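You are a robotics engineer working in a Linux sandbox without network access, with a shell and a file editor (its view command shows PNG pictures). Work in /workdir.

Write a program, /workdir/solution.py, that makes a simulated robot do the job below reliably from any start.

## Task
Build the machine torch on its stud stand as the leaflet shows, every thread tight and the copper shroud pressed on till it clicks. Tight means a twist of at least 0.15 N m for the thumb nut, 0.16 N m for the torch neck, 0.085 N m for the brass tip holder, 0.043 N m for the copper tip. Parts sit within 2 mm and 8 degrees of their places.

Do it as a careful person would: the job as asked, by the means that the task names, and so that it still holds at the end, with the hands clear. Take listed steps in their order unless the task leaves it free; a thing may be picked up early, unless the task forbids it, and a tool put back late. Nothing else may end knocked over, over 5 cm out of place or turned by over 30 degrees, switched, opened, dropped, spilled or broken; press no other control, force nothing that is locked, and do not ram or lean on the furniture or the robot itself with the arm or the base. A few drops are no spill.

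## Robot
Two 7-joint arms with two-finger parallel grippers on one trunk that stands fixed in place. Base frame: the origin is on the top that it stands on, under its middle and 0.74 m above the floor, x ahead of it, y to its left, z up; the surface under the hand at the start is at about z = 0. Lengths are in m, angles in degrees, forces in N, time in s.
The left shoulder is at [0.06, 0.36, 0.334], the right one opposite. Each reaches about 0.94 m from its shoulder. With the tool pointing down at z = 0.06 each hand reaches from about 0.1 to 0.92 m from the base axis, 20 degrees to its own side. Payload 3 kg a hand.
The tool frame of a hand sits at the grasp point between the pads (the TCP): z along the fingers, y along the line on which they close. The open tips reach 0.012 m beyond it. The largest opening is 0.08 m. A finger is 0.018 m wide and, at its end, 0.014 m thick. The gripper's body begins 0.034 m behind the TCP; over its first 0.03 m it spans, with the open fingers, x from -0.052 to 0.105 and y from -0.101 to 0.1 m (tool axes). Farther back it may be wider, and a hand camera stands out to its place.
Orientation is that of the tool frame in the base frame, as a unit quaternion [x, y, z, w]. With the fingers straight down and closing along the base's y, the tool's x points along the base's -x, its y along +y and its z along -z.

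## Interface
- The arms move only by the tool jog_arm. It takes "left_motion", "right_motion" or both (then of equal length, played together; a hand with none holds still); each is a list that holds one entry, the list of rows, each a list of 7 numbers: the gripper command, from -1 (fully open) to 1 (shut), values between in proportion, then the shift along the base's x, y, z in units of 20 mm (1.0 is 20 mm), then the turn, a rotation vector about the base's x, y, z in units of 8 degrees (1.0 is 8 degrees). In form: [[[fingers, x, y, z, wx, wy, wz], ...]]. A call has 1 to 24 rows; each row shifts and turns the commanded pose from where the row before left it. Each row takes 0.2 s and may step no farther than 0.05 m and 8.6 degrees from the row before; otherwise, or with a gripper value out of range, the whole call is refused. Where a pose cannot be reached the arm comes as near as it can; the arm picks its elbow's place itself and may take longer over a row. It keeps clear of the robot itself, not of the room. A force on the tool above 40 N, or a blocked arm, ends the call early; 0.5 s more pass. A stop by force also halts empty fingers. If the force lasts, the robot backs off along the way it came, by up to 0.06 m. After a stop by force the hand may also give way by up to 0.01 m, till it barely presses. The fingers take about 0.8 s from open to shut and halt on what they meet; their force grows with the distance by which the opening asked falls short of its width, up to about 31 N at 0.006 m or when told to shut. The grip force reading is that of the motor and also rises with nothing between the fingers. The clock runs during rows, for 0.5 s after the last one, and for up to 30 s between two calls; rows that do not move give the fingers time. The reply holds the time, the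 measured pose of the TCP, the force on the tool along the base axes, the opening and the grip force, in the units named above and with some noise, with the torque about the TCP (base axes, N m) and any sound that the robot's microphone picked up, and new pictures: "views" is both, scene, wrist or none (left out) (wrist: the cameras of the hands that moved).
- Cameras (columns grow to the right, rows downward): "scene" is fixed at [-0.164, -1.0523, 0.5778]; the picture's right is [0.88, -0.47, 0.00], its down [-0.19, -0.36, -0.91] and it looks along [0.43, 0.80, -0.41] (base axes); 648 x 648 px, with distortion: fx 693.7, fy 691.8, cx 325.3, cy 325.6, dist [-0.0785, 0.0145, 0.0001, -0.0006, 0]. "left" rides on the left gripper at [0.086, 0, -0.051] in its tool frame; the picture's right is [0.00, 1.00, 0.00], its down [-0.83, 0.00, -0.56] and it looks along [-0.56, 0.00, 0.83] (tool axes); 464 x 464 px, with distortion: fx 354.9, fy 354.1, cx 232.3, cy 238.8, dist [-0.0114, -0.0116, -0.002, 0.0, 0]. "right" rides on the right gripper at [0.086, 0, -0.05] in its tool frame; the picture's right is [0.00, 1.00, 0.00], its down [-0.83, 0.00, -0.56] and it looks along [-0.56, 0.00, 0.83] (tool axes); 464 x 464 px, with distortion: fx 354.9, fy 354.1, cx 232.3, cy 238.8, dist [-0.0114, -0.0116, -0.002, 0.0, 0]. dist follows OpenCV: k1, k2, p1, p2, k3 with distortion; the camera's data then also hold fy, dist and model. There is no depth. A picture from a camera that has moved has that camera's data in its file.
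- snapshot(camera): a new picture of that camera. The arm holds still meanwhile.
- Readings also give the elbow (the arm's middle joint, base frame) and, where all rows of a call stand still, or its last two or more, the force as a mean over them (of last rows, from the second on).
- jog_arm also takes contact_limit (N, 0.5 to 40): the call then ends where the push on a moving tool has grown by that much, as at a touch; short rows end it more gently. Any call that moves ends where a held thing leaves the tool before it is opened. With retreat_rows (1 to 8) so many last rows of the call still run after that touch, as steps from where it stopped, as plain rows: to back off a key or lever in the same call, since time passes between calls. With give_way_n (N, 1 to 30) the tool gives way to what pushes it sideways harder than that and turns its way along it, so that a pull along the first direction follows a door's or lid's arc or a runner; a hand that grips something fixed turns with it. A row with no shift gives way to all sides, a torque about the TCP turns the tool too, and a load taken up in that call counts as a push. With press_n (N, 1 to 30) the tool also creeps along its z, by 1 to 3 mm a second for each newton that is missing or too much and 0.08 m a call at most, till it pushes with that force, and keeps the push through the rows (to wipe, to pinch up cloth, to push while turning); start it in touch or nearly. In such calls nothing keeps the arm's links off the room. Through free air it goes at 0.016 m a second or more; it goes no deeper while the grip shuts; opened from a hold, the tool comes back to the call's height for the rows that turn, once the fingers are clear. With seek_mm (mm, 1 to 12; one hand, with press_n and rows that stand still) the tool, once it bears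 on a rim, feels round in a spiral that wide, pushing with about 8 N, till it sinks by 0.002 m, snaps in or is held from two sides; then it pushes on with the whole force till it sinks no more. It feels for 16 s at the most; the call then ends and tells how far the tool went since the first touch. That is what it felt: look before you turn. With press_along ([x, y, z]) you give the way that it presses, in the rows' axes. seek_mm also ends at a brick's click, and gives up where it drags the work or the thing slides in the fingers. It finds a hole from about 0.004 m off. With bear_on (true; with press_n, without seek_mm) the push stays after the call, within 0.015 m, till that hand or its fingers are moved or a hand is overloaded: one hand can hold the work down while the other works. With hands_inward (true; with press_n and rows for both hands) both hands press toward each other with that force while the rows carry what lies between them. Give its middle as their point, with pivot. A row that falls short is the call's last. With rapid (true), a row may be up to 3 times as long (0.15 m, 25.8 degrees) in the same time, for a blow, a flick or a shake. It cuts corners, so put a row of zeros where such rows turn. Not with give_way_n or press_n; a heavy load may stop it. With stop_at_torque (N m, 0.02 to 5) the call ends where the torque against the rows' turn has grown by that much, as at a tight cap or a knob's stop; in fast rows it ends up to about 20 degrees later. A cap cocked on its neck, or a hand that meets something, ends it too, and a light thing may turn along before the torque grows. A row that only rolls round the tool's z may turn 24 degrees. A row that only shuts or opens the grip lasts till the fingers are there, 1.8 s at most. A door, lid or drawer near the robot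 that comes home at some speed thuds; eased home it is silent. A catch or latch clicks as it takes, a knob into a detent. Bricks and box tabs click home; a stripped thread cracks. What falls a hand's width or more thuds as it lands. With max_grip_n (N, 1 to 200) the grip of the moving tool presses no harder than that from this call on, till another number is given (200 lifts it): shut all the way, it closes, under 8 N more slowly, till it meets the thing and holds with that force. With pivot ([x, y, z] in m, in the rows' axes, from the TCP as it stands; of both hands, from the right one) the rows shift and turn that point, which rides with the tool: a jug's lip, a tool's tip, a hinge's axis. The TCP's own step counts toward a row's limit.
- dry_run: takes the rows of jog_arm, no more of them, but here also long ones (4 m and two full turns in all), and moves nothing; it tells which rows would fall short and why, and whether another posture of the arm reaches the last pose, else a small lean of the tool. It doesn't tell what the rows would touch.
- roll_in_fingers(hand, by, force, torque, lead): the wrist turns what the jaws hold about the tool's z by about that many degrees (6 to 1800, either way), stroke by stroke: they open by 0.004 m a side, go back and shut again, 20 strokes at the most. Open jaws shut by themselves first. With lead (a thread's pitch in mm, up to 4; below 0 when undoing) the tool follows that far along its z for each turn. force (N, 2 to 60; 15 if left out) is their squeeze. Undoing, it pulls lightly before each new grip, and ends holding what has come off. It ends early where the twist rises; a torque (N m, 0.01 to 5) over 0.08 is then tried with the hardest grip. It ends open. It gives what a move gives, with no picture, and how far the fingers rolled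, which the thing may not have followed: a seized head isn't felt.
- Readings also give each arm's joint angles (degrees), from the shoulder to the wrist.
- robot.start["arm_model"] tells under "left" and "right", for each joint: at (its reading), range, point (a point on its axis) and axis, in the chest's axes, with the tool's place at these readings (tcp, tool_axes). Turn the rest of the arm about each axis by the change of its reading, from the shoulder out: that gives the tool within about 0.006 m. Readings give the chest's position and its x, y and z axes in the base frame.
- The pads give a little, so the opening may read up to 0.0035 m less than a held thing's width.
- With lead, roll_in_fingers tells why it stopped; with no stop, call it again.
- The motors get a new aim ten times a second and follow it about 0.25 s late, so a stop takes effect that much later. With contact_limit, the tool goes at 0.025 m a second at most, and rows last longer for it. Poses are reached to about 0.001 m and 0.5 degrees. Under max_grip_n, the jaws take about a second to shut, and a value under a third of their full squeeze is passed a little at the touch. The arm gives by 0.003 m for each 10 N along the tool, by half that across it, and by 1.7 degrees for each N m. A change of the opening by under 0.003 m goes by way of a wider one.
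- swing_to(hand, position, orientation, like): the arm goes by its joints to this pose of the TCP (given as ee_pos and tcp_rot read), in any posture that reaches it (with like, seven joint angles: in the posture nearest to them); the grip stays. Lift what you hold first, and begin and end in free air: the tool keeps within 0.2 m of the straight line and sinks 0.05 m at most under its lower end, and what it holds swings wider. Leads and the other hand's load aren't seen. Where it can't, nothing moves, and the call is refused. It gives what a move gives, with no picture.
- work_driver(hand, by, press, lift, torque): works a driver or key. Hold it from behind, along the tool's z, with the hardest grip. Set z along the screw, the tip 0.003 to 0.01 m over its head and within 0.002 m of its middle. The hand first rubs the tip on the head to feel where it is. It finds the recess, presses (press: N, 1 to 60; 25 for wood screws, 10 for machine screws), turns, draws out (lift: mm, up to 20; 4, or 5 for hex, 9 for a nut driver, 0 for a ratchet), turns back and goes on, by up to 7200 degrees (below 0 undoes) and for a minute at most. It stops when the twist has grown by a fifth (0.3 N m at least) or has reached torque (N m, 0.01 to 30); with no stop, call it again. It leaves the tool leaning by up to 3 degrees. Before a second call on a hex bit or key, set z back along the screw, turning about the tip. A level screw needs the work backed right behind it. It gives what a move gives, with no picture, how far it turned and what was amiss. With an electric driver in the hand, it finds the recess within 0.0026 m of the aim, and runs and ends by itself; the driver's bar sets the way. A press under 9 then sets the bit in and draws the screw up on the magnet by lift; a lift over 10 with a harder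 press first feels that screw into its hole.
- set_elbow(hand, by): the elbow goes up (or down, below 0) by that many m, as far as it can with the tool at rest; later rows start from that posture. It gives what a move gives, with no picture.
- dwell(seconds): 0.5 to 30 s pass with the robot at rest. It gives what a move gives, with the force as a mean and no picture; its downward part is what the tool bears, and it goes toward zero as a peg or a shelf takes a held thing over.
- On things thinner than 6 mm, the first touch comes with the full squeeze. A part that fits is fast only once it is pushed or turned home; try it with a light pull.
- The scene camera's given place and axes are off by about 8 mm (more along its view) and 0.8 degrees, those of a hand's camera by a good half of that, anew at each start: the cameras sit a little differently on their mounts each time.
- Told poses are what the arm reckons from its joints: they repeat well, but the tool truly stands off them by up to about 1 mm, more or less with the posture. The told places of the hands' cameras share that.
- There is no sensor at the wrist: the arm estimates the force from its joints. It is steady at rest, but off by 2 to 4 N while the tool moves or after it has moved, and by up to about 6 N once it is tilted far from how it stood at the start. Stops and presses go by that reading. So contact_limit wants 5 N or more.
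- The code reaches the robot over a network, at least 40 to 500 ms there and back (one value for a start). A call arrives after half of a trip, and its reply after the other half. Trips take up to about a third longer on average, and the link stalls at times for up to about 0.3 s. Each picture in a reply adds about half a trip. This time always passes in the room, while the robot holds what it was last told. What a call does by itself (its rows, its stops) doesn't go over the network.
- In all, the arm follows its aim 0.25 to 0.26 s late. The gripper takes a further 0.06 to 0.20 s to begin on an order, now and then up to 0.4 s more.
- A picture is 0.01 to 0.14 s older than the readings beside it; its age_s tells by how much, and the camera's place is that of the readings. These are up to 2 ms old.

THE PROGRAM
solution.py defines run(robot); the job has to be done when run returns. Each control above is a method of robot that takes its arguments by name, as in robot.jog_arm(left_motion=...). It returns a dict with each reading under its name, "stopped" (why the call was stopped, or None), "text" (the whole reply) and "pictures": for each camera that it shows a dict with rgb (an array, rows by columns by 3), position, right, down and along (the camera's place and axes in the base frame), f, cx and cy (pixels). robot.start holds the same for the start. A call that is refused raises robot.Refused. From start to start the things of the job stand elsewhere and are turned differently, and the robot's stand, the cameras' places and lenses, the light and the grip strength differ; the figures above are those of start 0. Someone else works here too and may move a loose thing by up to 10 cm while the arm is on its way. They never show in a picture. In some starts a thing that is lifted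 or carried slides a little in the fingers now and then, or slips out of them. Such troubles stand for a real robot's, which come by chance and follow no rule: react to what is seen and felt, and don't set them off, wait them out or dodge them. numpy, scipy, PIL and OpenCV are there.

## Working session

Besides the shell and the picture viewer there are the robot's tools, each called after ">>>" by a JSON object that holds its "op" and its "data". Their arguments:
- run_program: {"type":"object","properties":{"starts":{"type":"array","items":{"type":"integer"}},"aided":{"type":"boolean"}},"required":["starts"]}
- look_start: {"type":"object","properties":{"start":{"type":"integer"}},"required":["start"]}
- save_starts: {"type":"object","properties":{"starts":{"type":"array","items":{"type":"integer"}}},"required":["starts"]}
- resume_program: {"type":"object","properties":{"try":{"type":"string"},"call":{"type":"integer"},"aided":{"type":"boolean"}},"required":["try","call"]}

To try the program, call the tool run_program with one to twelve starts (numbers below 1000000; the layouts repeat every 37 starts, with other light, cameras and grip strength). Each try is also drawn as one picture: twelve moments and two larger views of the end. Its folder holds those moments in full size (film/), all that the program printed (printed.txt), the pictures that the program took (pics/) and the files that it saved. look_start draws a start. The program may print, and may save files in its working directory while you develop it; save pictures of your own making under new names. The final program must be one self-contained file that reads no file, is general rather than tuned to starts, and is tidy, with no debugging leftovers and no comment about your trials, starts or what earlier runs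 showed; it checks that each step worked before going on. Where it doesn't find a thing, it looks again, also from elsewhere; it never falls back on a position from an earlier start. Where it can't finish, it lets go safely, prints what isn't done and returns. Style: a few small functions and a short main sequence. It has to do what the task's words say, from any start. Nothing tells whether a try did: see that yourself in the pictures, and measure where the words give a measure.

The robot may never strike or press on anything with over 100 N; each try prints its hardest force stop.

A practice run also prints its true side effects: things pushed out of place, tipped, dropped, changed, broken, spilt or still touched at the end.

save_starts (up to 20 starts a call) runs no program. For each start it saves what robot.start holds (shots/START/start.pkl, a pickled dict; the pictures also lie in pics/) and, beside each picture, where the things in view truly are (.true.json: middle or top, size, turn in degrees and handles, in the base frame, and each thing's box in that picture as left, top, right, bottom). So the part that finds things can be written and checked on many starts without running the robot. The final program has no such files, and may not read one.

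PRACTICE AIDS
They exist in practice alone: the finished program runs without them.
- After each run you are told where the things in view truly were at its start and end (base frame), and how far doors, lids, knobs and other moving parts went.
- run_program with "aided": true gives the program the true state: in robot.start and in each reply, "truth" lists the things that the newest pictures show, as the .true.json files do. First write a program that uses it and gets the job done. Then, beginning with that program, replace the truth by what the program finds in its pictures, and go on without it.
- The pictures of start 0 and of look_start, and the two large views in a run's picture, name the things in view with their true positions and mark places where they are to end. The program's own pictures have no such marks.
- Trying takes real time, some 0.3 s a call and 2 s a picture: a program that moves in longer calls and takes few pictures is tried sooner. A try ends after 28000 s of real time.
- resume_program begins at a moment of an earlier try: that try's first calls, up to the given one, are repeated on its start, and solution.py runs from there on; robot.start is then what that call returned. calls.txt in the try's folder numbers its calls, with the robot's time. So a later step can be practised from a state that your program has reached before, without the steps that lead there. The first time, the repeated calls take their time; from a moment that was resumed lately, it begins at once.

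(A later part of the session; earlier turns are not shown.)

```bash
cd /workdir; cat dev/harness.py dev/ed.py dev/replay.py dev/fk.sh dev/fake.py dev/why.py dev/nutc.py
```

```text
# ---- development harness
import pickle as _pk, time as _tm, os as _os, sys as _sys, traceback as _tb
np.set_printoptions(precision=4,suppress=True,linewidth=220)
class Logged:
    def __init__(s,robot,n=0):
        s._r=robot; s.Refused=robot.Refused; s.start=robot.start; s.n=n; s.t0=_tm.time(); s.f=open('calls.pkl','wb'); s.txt=open('log.txt','w',buffering=1)
        _pk.dump(('start',{},dict(robot.start),n),s.f); globals()['note']=s.note
    def note(s,*a): print(*a,file=s.txt)
    def __getattr__(s,name):
        fn=getattr(s._r,name)
        def call(**kw):
            short={k:(f'{len(v[0])}x{np.round(v[0][0],3).tolist()}' if k.endswith('motion') else np.round(v,3).tolist() if isinstance(v,(list,float)) else v) for k,v in kw.items() if k!='orientation'}
            if name=='swing_to': short=kw['hand']+str(np.round(kw['like']).astype(int).tolist())
            try: r=fn(**kw)
            except s.Refused as e:
                s.note(f'#- {name} {short} REFUSED {e}'); raise
            s.n+=1
            _pk.dump((name,kw,dict(r),s.n),s.f); s.f.flush()
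            h=kw.get('hand') or ('left' if 'left_motion' in kw else 'right' if 'right_motion' in kw else None)
            o=''
            if h and name!='dry_run' or name=='dwell':
                for h in ([h] if h else ['left','right']):
                    o+=f" p={r.get(h+'_ee_pos')} F={r.get(h+'_wrist_force')} M={r.get(h+'_moment')} g={r.get(h+'_finger_gap')} {r.get(h+'_grasp_force')}N"
            extra={k:v for k,v in r.items() if k not in('text','pictures','truth','time_s','stopped','arm_model','taken') and not k.startswith(('left_','right_','chest','left joints','right joints','stopped in'))}
            more=[l for l in r['text'].split('\n') if l.strip() and not l.startswith(('time_s','left_','right_','chest','stopped in','left joints','right joints')) and l.split(':')[0] not in extra] if name!='snapshot' else ''
            s.note(f"#{s.n} t={r.get('time_s')} rt={_tm.time()-s.t0:.0f} {name} {short}{o} {('STOP '+str(r['stopped']).split('; the commanded')[0].replace('the force on the tool changed by as much as was asked','TOUCH').replace('stopped in row ','')) if r['stopped'] else ''} {extra or ''} {more or ''}")
            return r
        return call
import copyreg as _cr
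class _P(_pk.Pickler):
    def persistent_id(s,o):
        if isinstance(o,Logged): return 'robot'
        if isinstance(o,type) and globals().get(o.__name__) is o and o.__module__==Cell.__module__: return o.__name__
    def reducer_override(s,o):
        if not isinstance(o,(type,Logged)) and globals().get(type(o).__name__) is type(o) and type(o).__module__==Cell.__module__: return (_cr._reconstructor,(type(o),object,None),o.__dict__)
        return NotImplemented
def checkpoint(cell,name,**extra):
    with open(f'state_{cell.robot.n}.pkl','wb') as f: _P(f).dump((cell,extra))
    cell.robot.note('CHECKPOINT',name,cell.robot.n)
def restore(robot,run,n):
    class U(_pk.Unpickler):
        def persistent_load(s,k): return robot if k=='robot' else globals()[k]
    return U(open(f'/workdir/runs/{run}/state_{n}.pkl','rb')).load()
def note(*a): pass
def off_truth(cell,thing):
    T=[t for t in cell.readings.get('truth',[]) if t['name']==thing.kind]
    if not T: return ''
    t=min(T,key=lambda t:np.linalg.norm(np.array(t['centre'])-thing.middle)); d=(thing.middle-t['centre'])*1000
    return f"<{d[0]:.0f} {d[1]:.0f} {d[2]:.0f} t{angle(thing.axis,UP):.0f}/{t['tilt']}>"
def sub(f,a,b):
    f='/workdir/src/'+[x for x in __import__('os').listdir('/workdir/src') if x.startswith(f)][0] if len(f)==1 else f
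    s=open(f).read(); assert s.count(a)==1,(f,a,s.count(a)); open(f,'w').write(s.replace(a,b))
def put(f,start,end,new):
    "replaces from start up to (not including) end"
    f='/workdir/src/'+[x for x in __import__('os').listdir('/workdir/src') if x.startswith(f)][0]
    s=open(f).read(); assert s.count(start)==1,(f,start,s.count(start)); i=s.index(start); j=s.index(end,i+1) if end else len(s); open(f,'w').write(s[:i]+new+s[j:])
"replay(run, upto): runs the run's own code on its recorded replies; gives the frames at that call"
import sys,pickle,time,os,glob,types; sys.path.insert(0,'/workdir/dev')
from load import *
__name__='<run_path>'
sys.modules['<run_path>']=types.ModuleType('x')
RUN=sys.argv[1]; RUN=os.path.basename(glob.glob(f'/workdir/runs/{RUN}*')[0])
_p=f'/workdir/runs/{RUN}/solution.py' if os.path.exists(f'/workdir/runs/{RUN}/solution.py') and not os.environ.get('NEW') else '/tmp/sol.py'
exec(compile(open(_p).read(),_p,'exec'))
exec(open('/workdir/dev/viz.py').read())
class Halt(BaseException): pass
CALLS={c[3]:c for c in calls(RUN)}
REF={}
_n=0
for l in open(f'/workdir/runs/{RUN}/log.txt'):
    m=re.match(r'#(\d+) ',l)
    if m: _n=int(m.group(1))
    elif l.startswith('#- '): REF[_n]=REF.get(_n,0)+1
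class Tape:
    class Refused(Exception): pass
    def __init__(s,n,upto): s.n=n; s.upto=upto; s.ref=dict(REF)
    def note(s,*a): pass
    def __getattr__(s,name):
        def call(**kw):
            if s.n>=s.upto:
                f=sys._getframe(1); F={}
                while f: F.setdefault(f.f_code.co_name,dict(f.f_locals)); f=f.f_back
                raise Halt(F)
            if s.ref.get(s.n): s.ref[s.n]-=1; raise s.Refused('x')
            s.n+=1; c=CALLS[s.n]; assert c[0]==name,(s.n,c[0],name); return c[2]
        return call
def replay(upto):
    n=max(k for k in (int(f.split('_')[-1][:-4]) for f in glob.glob(f'/workdir/runs/{RUN}/state_*.pkl')) if k<upto)
    cell,_=restore(Tape(n,upto),RUN,n)
    try:
        if len(cell.built)==1: _persist(cell,clear_the_stand)
        for step in STEPS[len(cell.built)-1:]: _persist(cell,mount,step)
    except Halt as h: return cell,h.args[0]
    except Failed as e: return cell,{}
def truth(n,kind=''):
    return [(t['name'],np.array(t['centre'])*1000) for t in CALLS[n][2].get('truth',[]) if kind in t['name']]
#!/bin/bash
cd /workdir; ./mk.sh; export OMP_NUM_THREADS=1
python3 dev/fake.py $1 > /tmp/f1 2>&1 & python3 dev/fake.py $2 > /tmp/f2 2>&1; wait; cat /tmp/f1 /tmp/f2 | cut -c1-${3:-420}
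exec(open('/workdir/dev/off.py').read()); exec(open('/workdir/dev/data.py').read())
import traceback
VERB=os.environ.get('V')
LOG=[]
def note(*a):
    s=' '.join(str(x) for x in a)
    if VERB and not s.startswith('   '): print(f'[{time.process_time()-T0:.0f}]',s,flush=True)
    LOG.append(a)
import builtins
def print(*a,**k):
    if a[0]!='trying again:': builtins.print(*a,**k)
class FakeRobot:
    class Refused(Exception): pass
    def __init__(s,cell): s.cell=cell; s.width=0; s.n=0; s.swings=0
    def out(s,arm,q,gap=None):
        T=arm.chain.forward(q)[0][0]; r={arm.side+'_joint angles':q,arm.side+'_ee_pos':T[:3,3],arm.side+'_tcp_rot':Rotation.from_matrix(T[:3,:3]).as_quat(),'stopped':None,'text':'',arm.side+'_moment':[0,0,0]}
        if gap is not None: r[arm.side+'_finger_gap']=gap
        s.n+=1; return r
    def swing_to(s,hand,position,like,orientation):
        s.swings+=1; return s.out([a for a in s.cell.arms if a.side==hand][0],np.array(like))
    def jog_arm(s,left_motion=None,right_motion=None,**o):
        arm=s.cell.arms[left_motion is None]; T=arm.aim; q=arm.q
        for r in (left_motion or right_motion)[0]:
            T=nudged(T,np.r_[np.array(r[1:4])*0.02,np.radians(np.array(r[4:])*8)])
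            Q,ok=arm.chain.solve(T[None],q[None],5); q=Q[0]
        if not ok[0]: note('SHORT',arm.side,q.round(),sys._getframe(3).f_code.co_name,sys._getframe(4).f_code.co_name)
        g=arm.robot_gap(q)[0]
        if g<0.011 and sys._getframe(4).f_code.co_name not in('home_in','grip','let_go') and not all(a.T[2,3]>0.1 and np.linalg.norm(a.T[:3,3]-a.other.T[:3,3])<0.15 for a in s.cell.arms): note('GUARD',round(g*1000),sys._getframe(4).f_code.co_name)
        return {**s.out(arm,q,max(0.04*(1-r[0]),s.width if r[0]>0.99 else 0)),'heard':'snap','text':'' if ok[0] else 'out of reach'}
class FV:
    def outline(s,*a): return [1]
def look(arm): return FV()
def refresh(*a): pass
def track(t,*a): return Thing(t.kind,t.T.copy(),1)
fit=track
def rate(*a): return 1
def off_truth(*a): return ''
def check_placed(*a): pass
_grip=grip
def grip(arm,thing,width): arm.cell.robot.width=width; _grip(arm,thing,width)
def lower(arm,seat,entry): arm.slide(seat@inv(arm.load.T)); return True
def _rd(s): roll(s.arm,240); s.wind_back()
Screwing.run_down=_rd; Screwing.tighten=lambda s:None
def survey(*a): return []
def load_layout(st):
    run=[r for r in RUNS if r.endswith('start'+st)][0]
    n=sorted(int(f.split('_')[-1][:-4]) for f in glob.glob(f'/workdir/runs/{run}/state_*.pkl'))[0]
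    old,_=restore(None,run,n); R=type('R',(),{'start':old.readings}); cell=Cell(R); cell.robot=FakeRobot(cell)
    K,TR=pickle.load(open(f'/workdir/known/{st}.pkl','rb')); cell.things=[Thing(*k) for k in K]
    for t in cell.things:
        if 'holder' in t.kind: t.T=t.T@pose(R=turn(UP,30))
    FIX={'9':('thumb nut',0,[0.35,-0.246,0]),'11':('thumb nut',1,[0.407,-0.267,0]),'19':('thumb nut',1,[0.464,-0.204,0]),'15':('insulator ring',None,[0.184,-0.554,0]),'23':('die spring',3,None)}
    if st in FIX:
        k,i,p=FIX[st]
        if i is not None: t=[t for t in cell.things if t.kind==k][i]; cell.things.remove(t)
        cell.things.append(Thing(k,pose(p if p else t.middle*[1,1,0]+[0,0,0.012]),0.5))
    if st=='23': cell.things.append(Thing('plate board',pose([0.345,0.46,0],turn(UP,-90))))
    if st=='34': t=[t for t in cell.things if t.kind=='thumb nut'][1]; t.T=pose([0.408,-0.009,0.0])
    cell.built=[t for t in cell.things if t.kind=='stand']
    return cell
if __name__!='x' and not os.environ.get('NORUN'):
  for st in sys.argv[1].split(','):
    cell=load_layout(st); T0=time.process_time(); LOG.clear(); res='ok'
    import builtins
    try:
        persist(cell,clear_the_stand)
        for step in STEPS: persist(cell,mount,step)
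    except Failed as e: res=f'FAILED {step.kind if len(cell.built)>1 else ""} {e}'
    except Exception: traceback.print_exc(); res='CRASH'
    ev=[]
    for a in LOG:
        if a[0]=='PICK' and (a[3]>7 or a[4]): ev.append(f'{a[1].split()[-1]}:{a[3]}/p{a[4]:.0f}/t{a[6]}')
        elif a[0] in('ASIDE',): ev.append('ASIDE-'+a[1].split()[-1])
        elif a[0]=='MISHAP' and str(a[1]) not in ev: ev.append(str(a[1]))
        elif a[0]=='HANDOVER': ev.append('HO')
        elif a[0] in('SHORT','GUARD'): ev.append(' '.join(map(str,a)))
    print(st,res,f'{time.process_time()-T0:.0f}s calls {cell.robot.n} swings {cell.robot.swings}',' '.join(ev),flush=True)
import os; os.environ['NORUN']='1'
exec(open('/workdir/dev/fake.py').read())
def topmap(cell,px=0.0022):
    xs,ys=np.arange(0.62,-0.06,-px),np.arange(0.66,-0.66,-px); im=np.full((len(xs),len(ys),3),200,'uint8')
    C={'blue':(150,90,40),'red':(0,0,220),'copper':(40,90,190),'brass':(40,170,190),'yellow':(0,230,255),'steel':(150,140,140),'white':(255,255,255),'black':(30,30,30)}
    L=[(apply(t.T,s.corners),s) for t in cell.things for s in t.shape.solids]
    for P,s in sorted(L,key=lambda a:a[0][:,2].max()):
        xy=np.column_stack([(0.66-P[:,1])/px,(0.62-P[:,0])/px]).round().astype(np.int32); h=cv2.convexHull(xy)
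        cv2.fillConvexPoly(im,h,C[s.colour]); cv2.polylines(im,[h],True,(0,0,0),1)
    return im
def advance(cell,n):
    "pretend the first n steps are done"
    for step in STEPS[:n]:
        t=max([t for t in cell.loose if t.kind==step.kind],key=lambda t:t.score); t.T=step.pose(cell); cell.built.append(t)
def why(cell,thing,seats):
    kind=thing.kind; poses=thing.T@symmetries(kind); skip=[thing]
    print(kind,(thing.middle*1000).round(),'tilt',round(angle(thing.axis,UP)),'r',[round(np.linalg.norm((thing.middle-a.foot)[:2]),3) for a in cell.arms],'bottom',round(thing.box[0][2]*1000,1))
    o=holds(kind)[(tilt_of(poses[:,None]@holds(kind)['T'])<50).any(0)]
    d=placing_holds(cell,kind,o,seats,skip) if seats is not None else o
    print(' options',len(o),'direct',len(d),np.unique(d['pitch']),'takers',len(taking_holds(cell,kind,seats,skip)) if seats is not None else '')
    for name,oo in (('direct',d),('any',o)):
        tools=(poses[:,None]@oo['T']).reshape(-1,4,4); ok=(tilt_of(tools)<=50)&(apply(tools,[[-0.009,0,0.012],[0.009,0,0.012]])[...,2].min(1)>=0)
        tools=tools[ok]
        if not len(tools): print('  ',name,'none'); continue
        room=np.isfinite(hand_room(cell,tools,opening_for(kind),skip)); tools=tools[room]
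        s=f'  {name}: tilt ok {ok.sum()} room {room.sum()}'
        tools=tools[::1+len(tools)//600]
        for a in cell.arms:
            if len(tools):
                i,Q=a.chain.postures(tools); w=a.ways_in(tools,backed(tools,STANDOFF),opening_for(kind))[0]
                g=a.robot_gap(Q,opening_for(kind),a.other.rest(thing.middle)).max()*1000 if len(Q) else 0
                s+=f' | {a.side} ik {len(set(i))} gap {g:.0f} ways {len(set(w))}'
        print(s)
exec(open('/workdir/dev/off.py').read()); exec(open('/workdir/dev/data.py').read())
for run in RUNS[int(sys.argv[1])::2]:
    st=run.split('start')[1]
    cell,V,TR=survey_data(run); K,_=pickle.load(open(f'/workdir/known/{st}.pkl','rb'))
    out=[]
    for kind in ('thumb nut','gas diffuser'):
        known=[Thing(*k) for k in K if k[0]!=kind]
        for c in candidates(kind,V,known,12 if 'nut' in kind else 5):
            out.append((kind,c.T,c.score))
    pickle.dump(out,open(f'/tmp/nutc_{st}.pkl','wb'))
```

```bash
cd /workdir; ls /tmp/nutc_*.pkl | wc -l; cat /tmp/n0 /tmp/n1 | tail; ps aux | grep nutc | head; cat dev/off.py dev/data.py dev/viz.py dev/tf.sh dev/tm.py; ls dev; cp -r src src_old3
```

```text
9
agent     8996  0.0  0.0   4320  2652 ?        S    02:47   0:00 grep nutc
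"offline access to solution.py and saved states"
import sys,runpy,pickle,time,os; sys.path.insert(0,'/workdir/dev')
from load import *
__name__='<run_path>'
import types; sys.modules['<run_path>']=types.ModuleType('x')
_s=os.environ.get('SOL','/tmp/sol.py'); exec(compile(open(_s).read(),_s,'exec'))
exec(open('/workdir/dev/viz.py').read())
note=print
def views_of(run,cell,ns=None):
    out={}
    for n,tag,side,p,rd in shots(run):
        if ns is None or n in ns:
            cell.readings.update(rd); arm=[a for a in cell.arms if a.side==side][0]
            cell.call=lambda *a,**k:{'pictures':{side:p}}
            out[n]=look(arm); out[n].tool=arm.T; out[n].gap=arm.gap
    del cell.call
    return out
"survey data: cell, views, truth"
import glob,json
sys.path.insert(0,'/workdir/dev')
import truth as _truth
def survey_data(run,tags=('SURVEY',)):
    st=sorted(glob.glob(f'/workdir/runs/{run}/state_*.pkl'),key=lambda f:int(f.split('_')[-1][:-4]))[0]
    cell,ex=restore(None,run,int(st.split('_')[-1][:-4]))
    S=[s for s in shots(run) if s[1].startswith(tags)]
    for arm in cell.arms:
        px=np.concatenate([s[3]['rgb'][:340:4,::4].reshape(-1,3) for s in S if s[2]==arm.side]).astype(float)+1
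        m=np.median(px,0)
        for k in range(4):
            d=np.log(px/m); near=(np.ptp(d,axis=1)<0.3/(k+1))&(np.abs(d[:,1])<0.4); m=np.median(px[near],0)
        arm.white=m
    V=views_of(run,cell,[s[0] for s in S])
    seen={}
    for c in calls(run):
        for t in c[2].get('truth',[]): seen[(t['name'],tuple(t['centre']))]=t
    for t in _truth.things(int(run.split('start')[1])%37): seen.setdefault((t['name'],tuple(t['centre'])),t)
    return cell,list(V.values()),list(seen.values())
RUNS=[os.path.basename(r) for r in sorted(glob.glob('/workdir/runs/02[3-5]_*'))]
def draw(view,things,z=3,box=None,gamma=0.8):
    im=np.clip(view.rgb/view.arm.white*0.55,0,1)**gamma*255
    if box is None: box=(0,0,view.size,view.size)
    x0,y0,x1,y1=[int(v) for v in box]
    M=np.array([[z,0,-x0*z+(z-1)/2],[0,z,-y0*z+(z-1)/2]],float)
    im=np.ascontiguousarray(cv2.warpAffine(im,M,(int((x1-x0)*z),int((y1-y0)*z)),flags=cv2.INTER_CUBIC).clip(0,255).astype('uint8')[:,:,::-1])
    for t in things:
        P,xy,n=view.outline(t)[:3]
        for p in xy@M[:,:2].T+M[:,2]: cv2.circle(im,(int(p[0]*16),int(p[1]*16)),14,(0,255,0),-1,cv2.LINE_AA,4)
    return im
def crop(view,thing,px=300,others=(),half=None):
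    c=view.project(thing.middle); h=half or 1.25*math.hypot(thing.shape.radius,thing.shape.height/2)*view.focal[0]/view.depth(thing.middle)+4
    h=int(h)+1; c=c.astype(int)
    return cv2.resize(draw(view,[thing,*others],px/(2*h),(c[0]-h,c[1]-h,c[0]+h,c[1]+h)),(px,px))
def sheet(T,out,cols=6,labels=None):
    T=list(T)
    if labels:
        for m,l in zip(T,labels): cv2.putText(m,str(l),(2,12),0,0.42,(0,255,255),1)
    cols=min(cols,len(T))
    while len(T)%cols: T.append(T[0]*0)
    cv2.imwrite(out,np.vstack([np.hstack(T[i:i+cols]) for i in range(0,len(T),cols)]))
#!/bin/bash
cd /workdir; ./mk.sh; export OMP_NUM_THREADS=1 OPENCV_NUM_THREADS=1
rm -f /tmp/p1.png /tmp/p2.png
OUT=/tmp/p1.png python3 dev/${3:-tfind.py} $1 > /tmp/o1 2>&1 & OUT=/tmp/p2.png python3 dev/${3:-tfind.py} $2 > /tmp/o2 2>&1; wait; cat /tmp/o1 /tmp/o2
python3 -c "
import cv2,numpy as np
I=[i for i in (cv2.imread(f'/tmp/p{k}.png') for k in (1,2)) if i is not None]
if I:
    w=max(i.shape[1] for i in I); cv2.imwrite('/tmp/a.png',np.vstack([np.pad(i,((0,0),(0,w-i.shape[1]),(0,0))) for i in I]))
" 2>/dev/null
import re,sys,glob,collections
run=glob.glob(f'/workdir/runs/{sys.argv[1]}*')[0]
S=collections.defaultdict(lambda:[0,0,0]); pt=prt=0
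for l in open(run+'/log.txt'):
    m=re.match(r'#(\d+) t=(\S+) rt=(\d+) (\w+) (.*)',l)
    if not m: continue
    t=float(m[2]) if m[2]!='None' else pt; rt=int(m[3]); k=m[4]
    if k=='jog_arm':
        n=int(re.search(r"'(\d+)x",l)[1]); row=eval(re.search(r"x(\[.*?\])",l)[1])
        k+=' fingers' if not any(row[1:]) else ' roll' if abs(row[6])>2 else ' small roll' if n==1 and abs(abs(row[6])-.625)<.01 else ' contact' if 'contact' in l else ' move'
        if 'press_n' in l: k='press'
    S[k][0]+=1; S[k][1]+=t-pt; S[k][2]+=rt-prt; pt,prt=t,rt
for k,v in S.items(): print(f'{k:22s} n={v[0]:4d} sim={v[1]:6.0f} real={v[2]:6.0f}')
at.py
cols.py
cons.py
cover.py
crops.py
data.py
dbg.py
dbg2.py
dims.py
dims2.py
e1.py
e2.py
e3.py
e4.py
e5.py
e6.py
e7.py
e8.py
e9.py
ed.py
fake.py
fk.sh
harness.py
inhand.py
lg.sh
lib0.py
load.py
lowrate.py
main.py
mont.py
nutc.py
off.py
parts.py
refus.py
replay.py
sh.py
tf.sh
tfind.py
tm.py
truth.py
viz.py
why.py
x.pycat: /tmp/n1: No such file or directory
```

```bash
cd /workdir; grep -h REFUSED runs/028_*/log.txt | cut -c1-330 | sort | uniq -c | sort -rn | head -40; cat dev/refus.py
```

```text
     10 #- swing_to right[74, 39, 0, 96, 0, 45, -16] REFUSED it found no way there; nothing moved
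      4 #- swing_to left[75, 44, 0, 88, 1, 50, -166] REFUSED it found no way there; nothing moved
      4 #- swing_to left[75, 40, 0, 95, 1, 43, -16] REFUSED it found no way there; nothing moved
      4 #- swing_to left[74, 43, 0, 89, 2, 49, -137] REFUSED it found no way there; nothing moved
      2 #- swing_to right[79, 31, 0, 116, 5, 22, -195] REFUSED it found no way there; nothing moved
      2 #- swing_to right[46, 37, 32, 114, -36, 27, -168] REFUSED it found no way there; nothing moved
      2 #- swing_to right[-23, 6, 35, 153, 102, -5, -83] REFUSED it found no way there; nothing moved
      2 #- swing_to right[-23, 6, 35, 153, 102, -5, -143] REFUSED it found no way there; nothing moved
      2 #- swing_to right[-23, 6, 35, 153, 102, -5, -133] REFUSED it found no way there; nothing moved
      2 #- swing_to right[-23, 6, 35, 153, 102, -5, -128] REFUSED it found no way there; nothing moved
      2 #- swing_to right[-23, 6, 35, 153, 102, -5, -118] REFUSED it found no way there; nothing moved
      2 #- swing_to right[-16, -14, -12, 137, -109, -13, -100] REFUSED it found no way there; nothing moved
      2 #- swing_to right[-14, -17, -14, 135, -107, -9, -84] REFUSED it found no way there; nothing moved
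      2 #- swing_to right[-13, -17, -14, 135, -107, -9, -88] REFUSED it found no way there; nothing moved
      2 #- swing_to right[-13, -17, -13, 135, -109, -9, -98] REFUSED it found no way there; nothing moved
      2 #- swing_to right[-13, -17, -13, 135, -108, -9, -95] REFUSED it found no way there; nothing moved
      2 #- swing_to left[80, 26, -1, 126, -10, 19, -152] REFUSED it found no way there; nothing moved
      2 #- swing_to left[79, 31, 0, 118, 5, 21, -195] REFUSED it found no way there; nothing moved
      2 #- swing_to left[77, 23, 0, 116, 3, 41, -105] REFUSED it found no way there; nothing moved
      2 #- swing_to left[76, 49, 0, 80, 8, 58, 41] REFUSED it found no way there; nothing moved
      2 #- swing_to left[76, 39, 0, 94, 2, 46, -76] REFUSED it found no way there; nothing moved
      2 #- swing_to left[76, 36, 0, 105, 14, 43, 66] REFUSED it found no way there; nothing moved
      2 #- swing_to left[75, 41, 0, 92, 0, 47, -66] REFUSED it found no way there; nothing moved
      2 #- swing_to left[75, 41, -1, 92, 3, 46, -78] REFUSED it found no way there; nothing moved
      2 #- swing_to left[74, 42, 0, 90, 2, 48, -107] REFUSED it found no way there; nothing moved
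      2 #- swing_to left[74, 41, 0, 92, 2, 46, -77] REFUSED it found no way there; nothing moved
      2 #- swing_to left[72, 60, 0, 60, 15, 77, 37] REFUSED it found no way there; nothing moved
      2 #- swing_to left[71, 64, 0, 44, 0, 73, 86] REFUSED it found no way there; nothing moved
      2 #- swing_to left[71, 64, 0, 44, 0, 73, 48] REFUSED it found no way there; nothing moved
      2 #- swing_to left[71, 64, 0, 44, 0, 73, -135] REFUSED it found no way there; nothing moved
      2 #- swing_to left[71, 64, 0, 44, 0, 72, 83] REFUSED it found no way there; nothing moved
      2 #- swing_to left[71, 64, 0, 44, 0, 72, -26] REFUSED it found no way there; nothing moved
      2 #- swing_to left[71, 64, 0, 44, 0, 72, -186] REFUSED it found no way there; nothing moved
      2 #- swing_to left[71, 64, 0, 44, 0, 72, -163] REFUSED it found no way there; nothing moved
      2 #- swing_to left[71, 64, 0, 44, 0, 72, -104] REFUSED it found no way there; nothing moved
      2 #- swing_to left[71, 50, 1, 80, 24, 60, 57] REFUSED it found no way there; nothing moved
      2 #- swing_to left[62, 68, 35, 44, -33, 75, -108] REFUSED it found no way there; nothing moved
      2 #- swing_to left[62, 67, 35, 45, -33, 75, -97] REFUSED it found no way there; nothing moved
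      2 #- swing_to left[62, 67, 35, 45, -33, 75, -96] REFUSED it found no way there; nothing moved
      2 #- swing_to left[62, 67, 35, 45, -33, 75, -95] REFUSED it found no way there; nothing moved
exec(open('/workdir/dev/off.py').read())
import glob
rows=[]
for run in sorted(os.path.basename(r) for r in glob.glob('/workdir/runs/02[678]_*')):
    C={c[3]:c for c in calls(run)}
    states=sorted(int(f.split('_')[-1][:-4]) for f in glob.glob(f'/workdir/runs/{run}/state_*.pkl'))
    cell=None; n=0; rd={}
    seen=set()
    for l in open(f'/workdir/runs/{run}/log.txt'):
        m=re.match(r'#(\d+|-) .*?swing_to (left|right)\[(.*?)\]',l)
        if m and cell is not None:
            arm=cell.arms[m.group(2)=='right']; goal=np.array([float(v) for v in m.group(3).split(',')])
            ref=m.group(1)=='-'
            key=(m.group(2),tuple(goal[:6]//3),tuple(arm.q[:6]//3))
            if key not in seen:
                seen.add(key)
                arm.opening=arm.gap; arm.other.opening=arm.other.gap
                Q=np.linspace(arm.q,goal,12)
                P,r=arm.body(Q,arm.gap)
                d=cell.distance(P[:,TRUNK_LINKS:],(),0.15)-r[TRUNK_LINKS:]
                nl=len(LINK_RADII)-TRUNK_LINKS
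                T=arm.chain.forward(Q)[0]
                rows.append(dict(run=run,n=n,ref=ref,side=arm.side,goal=goal,q=arm.q,link=d[:,:nl].min(1),hand=d[:,nl:].min(1),rob=arm.robot_gap(Q),z=T[:,2,3],p=T[:,:3,3],slack=arm.chain.slack(Q),force=float(arm.reading('grasp_force'))))
        m=re.match(r'#(\d+) ',l)
        if m:
            n=int(m.group(1)); rd.update({k:v for k,v in C[n][2].items() if k!='pictures'})
            if cell is not None: cell.readings.update(rd)
        if l.startswith('CHECKPOINT'):
            cell=restore(None,run,int(l.split()[-1]))[0]
pickle.dump(rows,open('/tmp/refus.pkl','wb'))
```

```bash
cd /workdir; for s in 39 45 46 51 53 54 70 71; do echo "== $s"; grep -E "MISHAP|CHECKPOINT|CRASH|END" runs/028_start$s/log.txt | cut -c1-120 | tail -12; done
```

```text
== 39
MISHAP the hand finds no way to set the thumb nut down
CHECKPOINT mount thumb nut cpu=96 649
CHECKPOINT mount torch neck cpu=105 792
MISHAP the hand finds no way to the torch neck
MISHAP the hand finds no way to the torch neck
MISHAP the hand finds no way to the torch neck
MISHAP the hand finds no way to the torch neck
MISHAP the hand finds no way to the torch neck
MISHAP the hand finds no way to the torch neck
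MISHAP the hand finds no way to the torch neck
MISHAP the hand finds no way to the torch neck
END cpu=132
== 45
CHECKPOINT mount thumb nut cpu=81 472
MISHAP the thumb nut has come off its thread
CHECKPOINT mount thumb nut cpu=92 622
MISHAP the thumb nut has shifted in the fingers
MISHAP the thumb nut has shifted in the fingers
MISHAP the hand finds no way to set the thumb nut down
MISHAP the thumb nut does not run down its thread
MISHAP the thumb nut is not in its place
MISHAP the thumb nut slipped out of the fingers
MISHAP the thumb nut is not where it was
MISHAP the thumb nut is not where it was
END cpu=136
== 46
CHECKPOINT clear_the_stand  cpu=41 93
CHECKPOINT mount insulating plate cpu=49 126
MISHAP the hands find no way to pass the insulating plate on
MISHAP the right hand finds no place to lay the insulating plate down
MISHAP the right hand finds no place to lay the insulating plate down
MISHAP the right hand finds no place to lay the insulating plate down
MISHAP the right hand finds no place to lay the insulating plate down
MISHAP the right hand finds no place to lay the insulating plate down
MISHAP the right hand finds no place to lay the insulating plate down
MISHAP the right hand finds no place to lay the insulating plate down
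END cpu=52
== 51
CHECKPOINT mount neck plate cpu=66 354
CHECKPOINT mount thumb nut cpu=70 399
CHECKPOINT mount thumb nut cpu=77 529
MISHAP the thumb nut is not where it was
MISHAP the thumb nut is not where it was
MISHAP the thumb nut is not where it was
MISHAP the thumb nut is not where it was
MISHAP the thumb nut is not where it was
MISHAP the thumb nut is not where it was
MISHAP the thumb nut is not where it was
MISHAP the thumb nut is not where it was
END cpu=93
== 53
CHECKPOINT mount thumb nut cpu=78 485
CHECKPOINT mount thumb nut cpu=86 616
CHECKPOINT mount torch neck cpu=95 748
MISHAP the hand finds no way to the torch neck
MISHAP the hand finds no way to the torch neck
MISHAP the hand finds no way to the torch neck
MISHAP the hand finds no way to the torch neck
MISHAP the hand finds no way to the torch neck
MISHAP the hand finds no way to the torch neck
MISHAP the hand finds no way to the torch neck
MISHAP the hand finds no way to the torch neck
END cpu=121
== 54
CHECKPOINT clear_the_stand  cpu=36 94
CHECKPOINT mount insulating plate cpu=44 94
MISHAP the hand finds no way to the insulating plate
MISHAP the hand finds no way to the insulating plate
MISHAP the hand finds no way to the insulating plate
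MISHAP the hand finds no way to the insulating plate
MISHAP the hand finds no way to the insulating plate
MISHAP the hand finds no way to the insulating plate
MISHAP the hand finds no way to the insulating plate
MISHAP the hand finds no way to the insulating plate
END cpu=57
== 70
CHECKPOINT mount die spring cpu=67 383
CHECKPOINT mount neck plate cpu=72 433
CHECKPOINT mount thumb nut cpu=78 472
MISHAP the thumb nut is not where it was
MISHAP the left hand finds no place to lay the thumb nut down
MISHAP the left hand finds no place to lay the thumb nut down
MISHAP the left hand finds no place to lay the thumb nut down
MISHAP the left hand finds no place to lay the thumb nut down
MISHAP the left hand finds no place to lay the thumb nut down
MISHAP the left hand finds no place to lay the thumb nut down
MISHAP the left hand finds no place to lay the thumb nut down
END cpu=84
== 71
CHECKPOINT mount die spring cpu=69 360
CHECKPOINT mount neck plate cpu=74 403
CHECKPOINT mount thumb nut cpu=82 441
MISHAP the thumb nut is not where it was
MISHAP the thumb nut is not where it was
MISHAP the thumb nut is not where it was
MISHAP the thumb nut is not where it was
MISHAP the thumb nut is not where it was
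MISHAP the thumb nut is not where it was
MISHAP the thumb nut is not where it was
MISHAP the thumb nut is not where it was
END cpu=121
```

```bash
cd /workdir; grep -v "^#[0-9]" runs/028_start70/log.txt | tail -42 | cut -c1-200; grep "^#[0-9]" runs/028_start70/log.txt | tail -12 | cut -c1-220
```

```text
   aim 3 0.36 [-0. -0. -0.] [0.   0.   0.35]
   lower -1.2 of 11.8 [ 0.5 -0.4]
   in place 0.67 [ 0.  -0.2 -0.4] 0.8 rival 0.7 [-4.4 -1.4 10.1] 24 <-0 -0 -0 t0/0>
CHECKPOINT mount neck plate cpu=72 433
   refresh neck plate True 0.67 [428.4  83.5  18.4] [-0.5  0.1  0.3] 0 <0 -1 -1 t0/0>
PICK neck plate left 0.6 0.0 [ 0.  0. 21.] 0
   home_in 0.61 0.41 [-0.4  0.1  0.2] [ 0.  -0.  -0.2] <-0 -0 -0 t0/0>
   home_in 0.55 0.42 [-0.5  0.2  0.2] [ 0.  -0.  -0.2] <-0 -0 -0 t0/0>
   check_grip 0.53 0.53 [ 0.  1. -1.] [-0.   0.9 -0.8] 0.2  <-1 -0 0 t0/0>
PUT neck plate left [ 53.   1.   3. 154.   0.  25. -34.]
   check_grip 0.5 0.52 [ 0.  -0.7 -0.5] [ 0.  -0.7 -0.6] -0.3  <0 0 0 t0/0>
   aim 2 0.3 [-0.7 -0.3 -0.1] [ 0.  -0.   0.2]
   check_grip 0.42 0.46 [ 0.   0.  -0.3] [ 0.1  0.  -0.4] -0.3  <0 -0 0 t0/0>
   aim 3 0.35 [-0.7 -0.3 -0.1] [ 0.   -0.    0.19]
   lower 0.2 of 38.7 [ 0.2 -0.3]
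   in place 0.51 [0.4 0.  0.7] 1.2 rival 0.46 [0.5 0.2 0.9] 1 <-0 1 -0 t0/0>
CHECKPOINT mount thumb nut cpu=78 472
   refresh thumb nut True 0.49 [ 173.4 -203.4    7.4] [-1.5 -0.7 -1.4] 180 <0 -0 -1 t180/180>
   refresh copper tip False 0.75 [ 211.2 -249.9   14.5] [-0.9 -0.8  0. ] 0 <0 0 -1 t0/0>
PICK thumb nut left 9.2 180.0 [0.  0.  1.8] 0
   home_in 0.49 0.45 [-0.3 -0.2 -0.9] [-0.  0.  0.] <0 -1 -2 t180/180>
   home_in 0.46 0.47 [-0.1  0.1 -0.3] [ 0.  0. -0.] <0 -0 -1 t180/180>
   check_grip 0.5 0.52 [-0.  -0.4 -0.5] [-0.  -0.4 -0.5] -0.4  <0 1 -0 t180/179>
HANDOVER [ 23.  33.   1. 136.  81. 132. -62.] [  32.  -37.   14.  163. -108.   -9.  -40.] 0.0 [ 0.   0.  11.8]
#- swing_to left[23, 33, 1, 136, 81, 132, -62] REFUSED it found no way there; nothing moved
#- swing_to left[23, 33, 1, 136, 81, 132, -62] REFUSED it found no way there; nothing moved
HANDOVER [ 29.  34.   1. 128.  97. 145. -91.] [  54.  -49.   -1.  164.  -15.   29. -175.] 0.0 [ 0.   0.  11.8]
#- swing_to left[29, 34, 1, 128, 97, 145, -91] REFUSED it found no way there; nothing moved
#- swing_to left[29, 34, 1, 128, 97, 145, -91] REFUSED it found no way there; nothing moved
HANDOVER [  41.   31.   -6.  164.  125.  153. -128.] [ 53. -33.  -2. 157.  49.  41.  87.] 0.0 [ 0.   0.  11.8]
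#- swing_to left[31, 20, -9, 132, 107, 161, -91] REFUSED it found no way there; nothing moved
   check_grip 0.48 0.3 [-0.1  0.3 -1.4] [-0.1  0.7 -1.1] -7.7  <-0 0 -2 t40/40>
   home_in 0.11 0.16 [ 1.5 -0.1  1.3] [ 0.5  0.1 -0. ] <1 -1 1 t40/40>
MISHAP the thumb nut is not where it was
MISHAP the left hand finds no place to lay the thumb nut down
MISHAP the left hand finds no place to lay the thumb nut down
MISHAP the left hand finds no place to lay the thumb nut down
MISHAP the left hand finds no place to lay the thumb nut down
MISHAP the left hand finds no place to lay the thumb nut down
MISHAP the left hand finds no place to lay the thumb nut down
MISHAP the left hand finds no place to lay the thumb nut down
END cpu=84
#506 t=743.2 rt=1108 swing_to right[19, -19, -2, 145, 33, 44, 87] p=[0.4918, -0.1803, 0.3239] F=[1.2, -1.6, -1.7] M=[0.09, 0.01, 0.07] g=0.0305 0.0N   
#507 t=745.0 rt=1111 swing_to right[53, -33, -2, 157, 49, 41, 87] p=[0.2756, -0.0052, 0.3421] F=[2.9, -3.5, -1.7] M=[0.38, 0.17, -0.07] g=0.0305 0.0N   
#508 t=None rt=1112 snapshot {'camera': 'left'}   
#509 t=746.2 rt=1114 jog_arm {'right_motion': '1x[0.228, -0.007, -0.017, -0.007, 0.008, 0.013, -0.017]'} p=[0.2759, -0.0053, 0.3417] F=[0.3, -1.4, -1.4] M=[0.06, -0.19, -0.26] g=0.0305 0.0N   
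#510 t=749.1 rt=1119 swing_to right[52, -34, -1, 157, 50, 41, 6] p=[0.2761, -0.0057, 0.3417] F=[1.6, -0.7, -1.0] M=[-0.09, -0.06, -0.02] g=0.0305 0.1N   
#511 t=None rt=1120 snapshot {'camera': 'right'}   
#512 t=752.1 rt=1124 swing_to right[52, -34, -1, 157, 50, 41, 86] p=[0.2764, -0.0061, 0.341] F=[2.4, -2.7, -0.6] M=[0.14, -0.02, -0.02] g=0.0305 0.1N   
#513 t=753.0 rt=1126 jog_arm {'right_motion': '1x[0.228, -0.03, 0.013, 0.012, -0.031, 0.009, -0.015]'} p=[0.2755, -0.0051, 0.3412] F=[3.6, -1.9, -1.0] M=[0.13, 0.1, -0.01] g=0.0305 0.1N   
#514 t=None rt=1127 snapshot {'camera': 'right'}   
#515 t=756.0 rt=1132 swing_to right[17, -19, 0, 145, 34, 44, 86] p=[0.4895, -0.1776, 0.3235] F=[0.6, -2.2, -0.9] M=[0.11, -0.18, -0.1] g=0.0305 0.1N   
#516 t=757.9 rt=1135 swing_to right[-16, -4, 0, 132, 17, 47, 86] p=[0.565, -0.4798, 0.289] F=[3.2, -1.4, -2.0] M=[0.27, 0.21, -0.1] g=0.0305 0.1N   
#517 t=760.5 rt=1139 swing_to right[-50, 10, 0, 120, 0, 50, 86] p=[0.4282, -0.797, 0.2403] F=[0.6, -1.4, -0.3] M=[0.17, -0.09, -0.13] g=0.0305 0.1N   
```

```bash
cd /workdir; grep -v "^#[0-9]" runs/028_start46/log.txt | tail -42 | cut -c1-200; grep "^#[0-9]" runs/028_start46/log.txt | tail -12 | cut -c1-220
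```

```text
  THING robot's foot 0.0 [  59.9 -360.    50. ] 0 
  THING stand 0.81 [ 289.9 -180.2   41.6] 0 
  THING plate board 0.75 [264.  122.7  12. ] 0 
  THING neck board 0.66 [ 334.9 -399.6    9.3] 0 
  THING spring housing 0.73 [370.2 253.5  15.1] 18 <-1 -0 -1 t18/17>
  THING insulating plate 0.59 [174.8  81.6  22.4] 0 <-1 -0 -1 t0/0>
  THING neck plate 0.54 [ 420.6 -149.7   17.9] 0 <-0 -1 -1 t0/0>
  THING copper shroud 0.61 [ 468.1 -501.    28.9] 0 <0 -1 -0 t0/0>
  THING torch neck 0.6 [ 170.2 -389.    41.5] 0 <-1 -0 -1 t0/0>
  THING die spring 0.8 [188.1 192.4  23.3] 0 <-1 -1 -1 t0/0>
  THING die spring 0.74 [468.5 115.5  11.7] 3 <-2 -1 -0 t3/0>
  THING copper tip 0.72 [ 360.4 -475.7   24.8] 0 <0 -1 -2 t0/0>
  THING die spring 0.69 [489.4  88.9   9.8] 0 <0 -1 -2 t0/0>
  THING die spring 0.66 [197.  275.6  12. ] 0 <-1 -1 -0 t0/0>
  THING insulator ring 0.65 [ 227.3 -399.2   14.3] 0 <-1 -0 -3 t0/0>
  THING brass tip holder 0.59 [ 254.  -162.8   19.3] 0 <-0 0 -1 t0/0>
  THING gas diffuser 0.56 [ 235.2 -267.8   10. ] 0 <0 0 -0 t0/0>
  THING thumb nut 0.45 [ 349.9 -246.8    7. ] 0 <-0 -1 -1 t0/0>
  THING thumb nut 0.41 [ 400.3 -526.7    7. ] 0 <-1 -1 -1 t0/0>
ASIDE brass tip holder [ 0.254 -0.163  0.019]
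   refresh brass tip holder True 0.65 [ 252.5 -163.7   18.9] [-1.5 -0.9 -0.3] 0 <-2 -1 -1 t0/0>
PICK brass tip holder left 1.6 0.0 [ 0.  0. 28.] 0
   home_in 0.76 0.75 [-0.2 -0.4 -0. ] [-0.  -0.  -0.5] <-2 -1 -1 t0/0>
   home_in 0.79 0.9 [-0.2 -0.4 -0.6] [-0.  -0.  -1.9] <-2 -1 -2 t0/0>
   check_grip 0.74 0.78 [-0.  -1.1 -0.2] [-0.1 -1.1 -0.2] -0.5  <-2 -1 -1 t0/0>
   lower -1.6 of 0 [-0.2  0.8]
CHECKPOINT mount insulating plate cpu=49 126
   refresh insulating plate True 0.76 [174.7  82.   21.1] [-0.2  0.4 -1.2] 0 <-1 0 -2 t0/0>
   refresh die spring False 0.71 [188.1 193.   23.1] [ 0.1  0.6 -0.2] 0 <-1 -0 -1 t0/0>
PICK insulating plate right 4.2 0.0 [-14.   0.   7.] 0
   home_in 0.52 0.49 [ 1.3 -0.3  2.4] [-0.  -0.  -0.5] <-0 -0 1 t0/0>
   home_in 0.47 0.29 [ 1.1 -0.9  2.5] [-0.   0.  -0.5] <-0 -1 1 t0/0>
   check_grip 0.3 0.32 [-0.   0.1  1.7] [-0.1  0.1  1.8] 0.7  <-1 -1 -1 t0/0>
MISHAP the hands find no way to pass the insulating plate on
MISHAP the right hand finds no place to lay the insulating plate down
MISHAP the right hand finds no place to lay the insulating plate down
MISHAP the right hand finds no place to lay the insulating plate down
MISHAP the right hand finds no place to lay the insulating plate down
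MISHAP the right hand finds no place to lay the insulating plate down
MISHAP the right hand finds no place to lay the insulating plate down
MISHAP the right hand finds no place to lay the insulating plate down
END cpu=52
#144 t=None rt=429 snapshot {'camera': 'right'}   
#145 t=229.3 rt=430 jog_arm {'right_motion': '2x[-0.48, 0.029, -0.008, -1.065, -0.0, -0.0, -0.029]'} p=[0.1745, 0.0683, 0.057] F=[-0.7, -0.5, 0.5] M=[-0.13, 0.16, 0.02] g=0.0589 0.1N   
#146 t=None rt=431 snapshot {'camera': 'right'}   
#147 t=230.9 rt=433 jog_arm {'right_motion': '1x[-0.48, -0.009, -0.028, -0.896, 0.0, 0.0, -0.01]', 'contact_limit': 10} p=[0.1742, 0.0671, 0.0384] F=[1.3, -2.5, 1.9] M=[-0.01, 0.03, -0.04] g=0.0589 0.1N   
#148 t=231.9 rt=434 jog_arm {'right_motion': '1x[-0.48, -0.0, -0.0, -0.6, 0.0, 0.0, -0.0]', 'contact_limit': 8} p=[0.174, 0.0676, 0.0267] F=[-0.4, 1.5, 2.1] M=[-0.52, -0.12, -0.07] g=0.0589 0.0N   
#149 t=233.4 rt=436 jog_arm {'right_motion': '1x[1.0, 0.0, 0.0, 0.0, 0.0, 0.0, 0.0]', 'max_grip_n': 31} p=[0.1741, 0.0676, 0.0268] F=[0.2, -0.9, 1.5] M=[-0.11, 0.01, -0.18] g=0.0496 30.7N   
#150 t=234.3 rt=437 jog_arm {'right_motion': '2x[1.0, 0.012, 0.007, 0.377, -0.004, 0.016, 0.01]'} p=[0.1749, 0.0671, 0.0413] F=[-1.4, -0.9, -1.5] M=[-0.1, -0.01, 0.0] g=0.0496 30.2N   
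#151 t=235.1 rt=438 jog_arm {'right_motion': '1x[1.0, 0.007, 0.002, 1.5, 0.0, 0.0, 0.0]'} p=[0.1744, 0.0678, 0.0718] F=[-1.0, -1.7, -1.5] M=[0.12, -0.13, -0.02] g=0.0496 31.3N   
#152 t=None rt=439 snapshot {'camera': 'right'}   
#153 t=237.2 rt=442 jog_arm {'left_motion': '1x[-0.48, 0.0, 0.0, 0.0, 0.0, 0.0, 0.0]'} p=[0.4269, 0.7971, 0.2397] F=[1.8, 0.5, 1.4] M=[0.12, 0.38, -0.11] g=0.0592 0.1N   
#154 t=238.8 rt=445 swing_to left[-78, 10, -1, 120, 0, 50, -28] p=[0.1626, 0.9212, 0.2397] F=[1.0, 0.4, 2.7] M=[0.19, 0.19, -0.18] g=0.0592 0.0N   
#155 t=240.4 rt=447 swing_to left[-109, 10, 0, 120, 0, 50, -28] p=[-0.1266, 0.8996, 0.2401] F=[1.5, -0.8, 1.0] M=[0.23, 0.5, -0.11] g=0.0592 0.0N   
```

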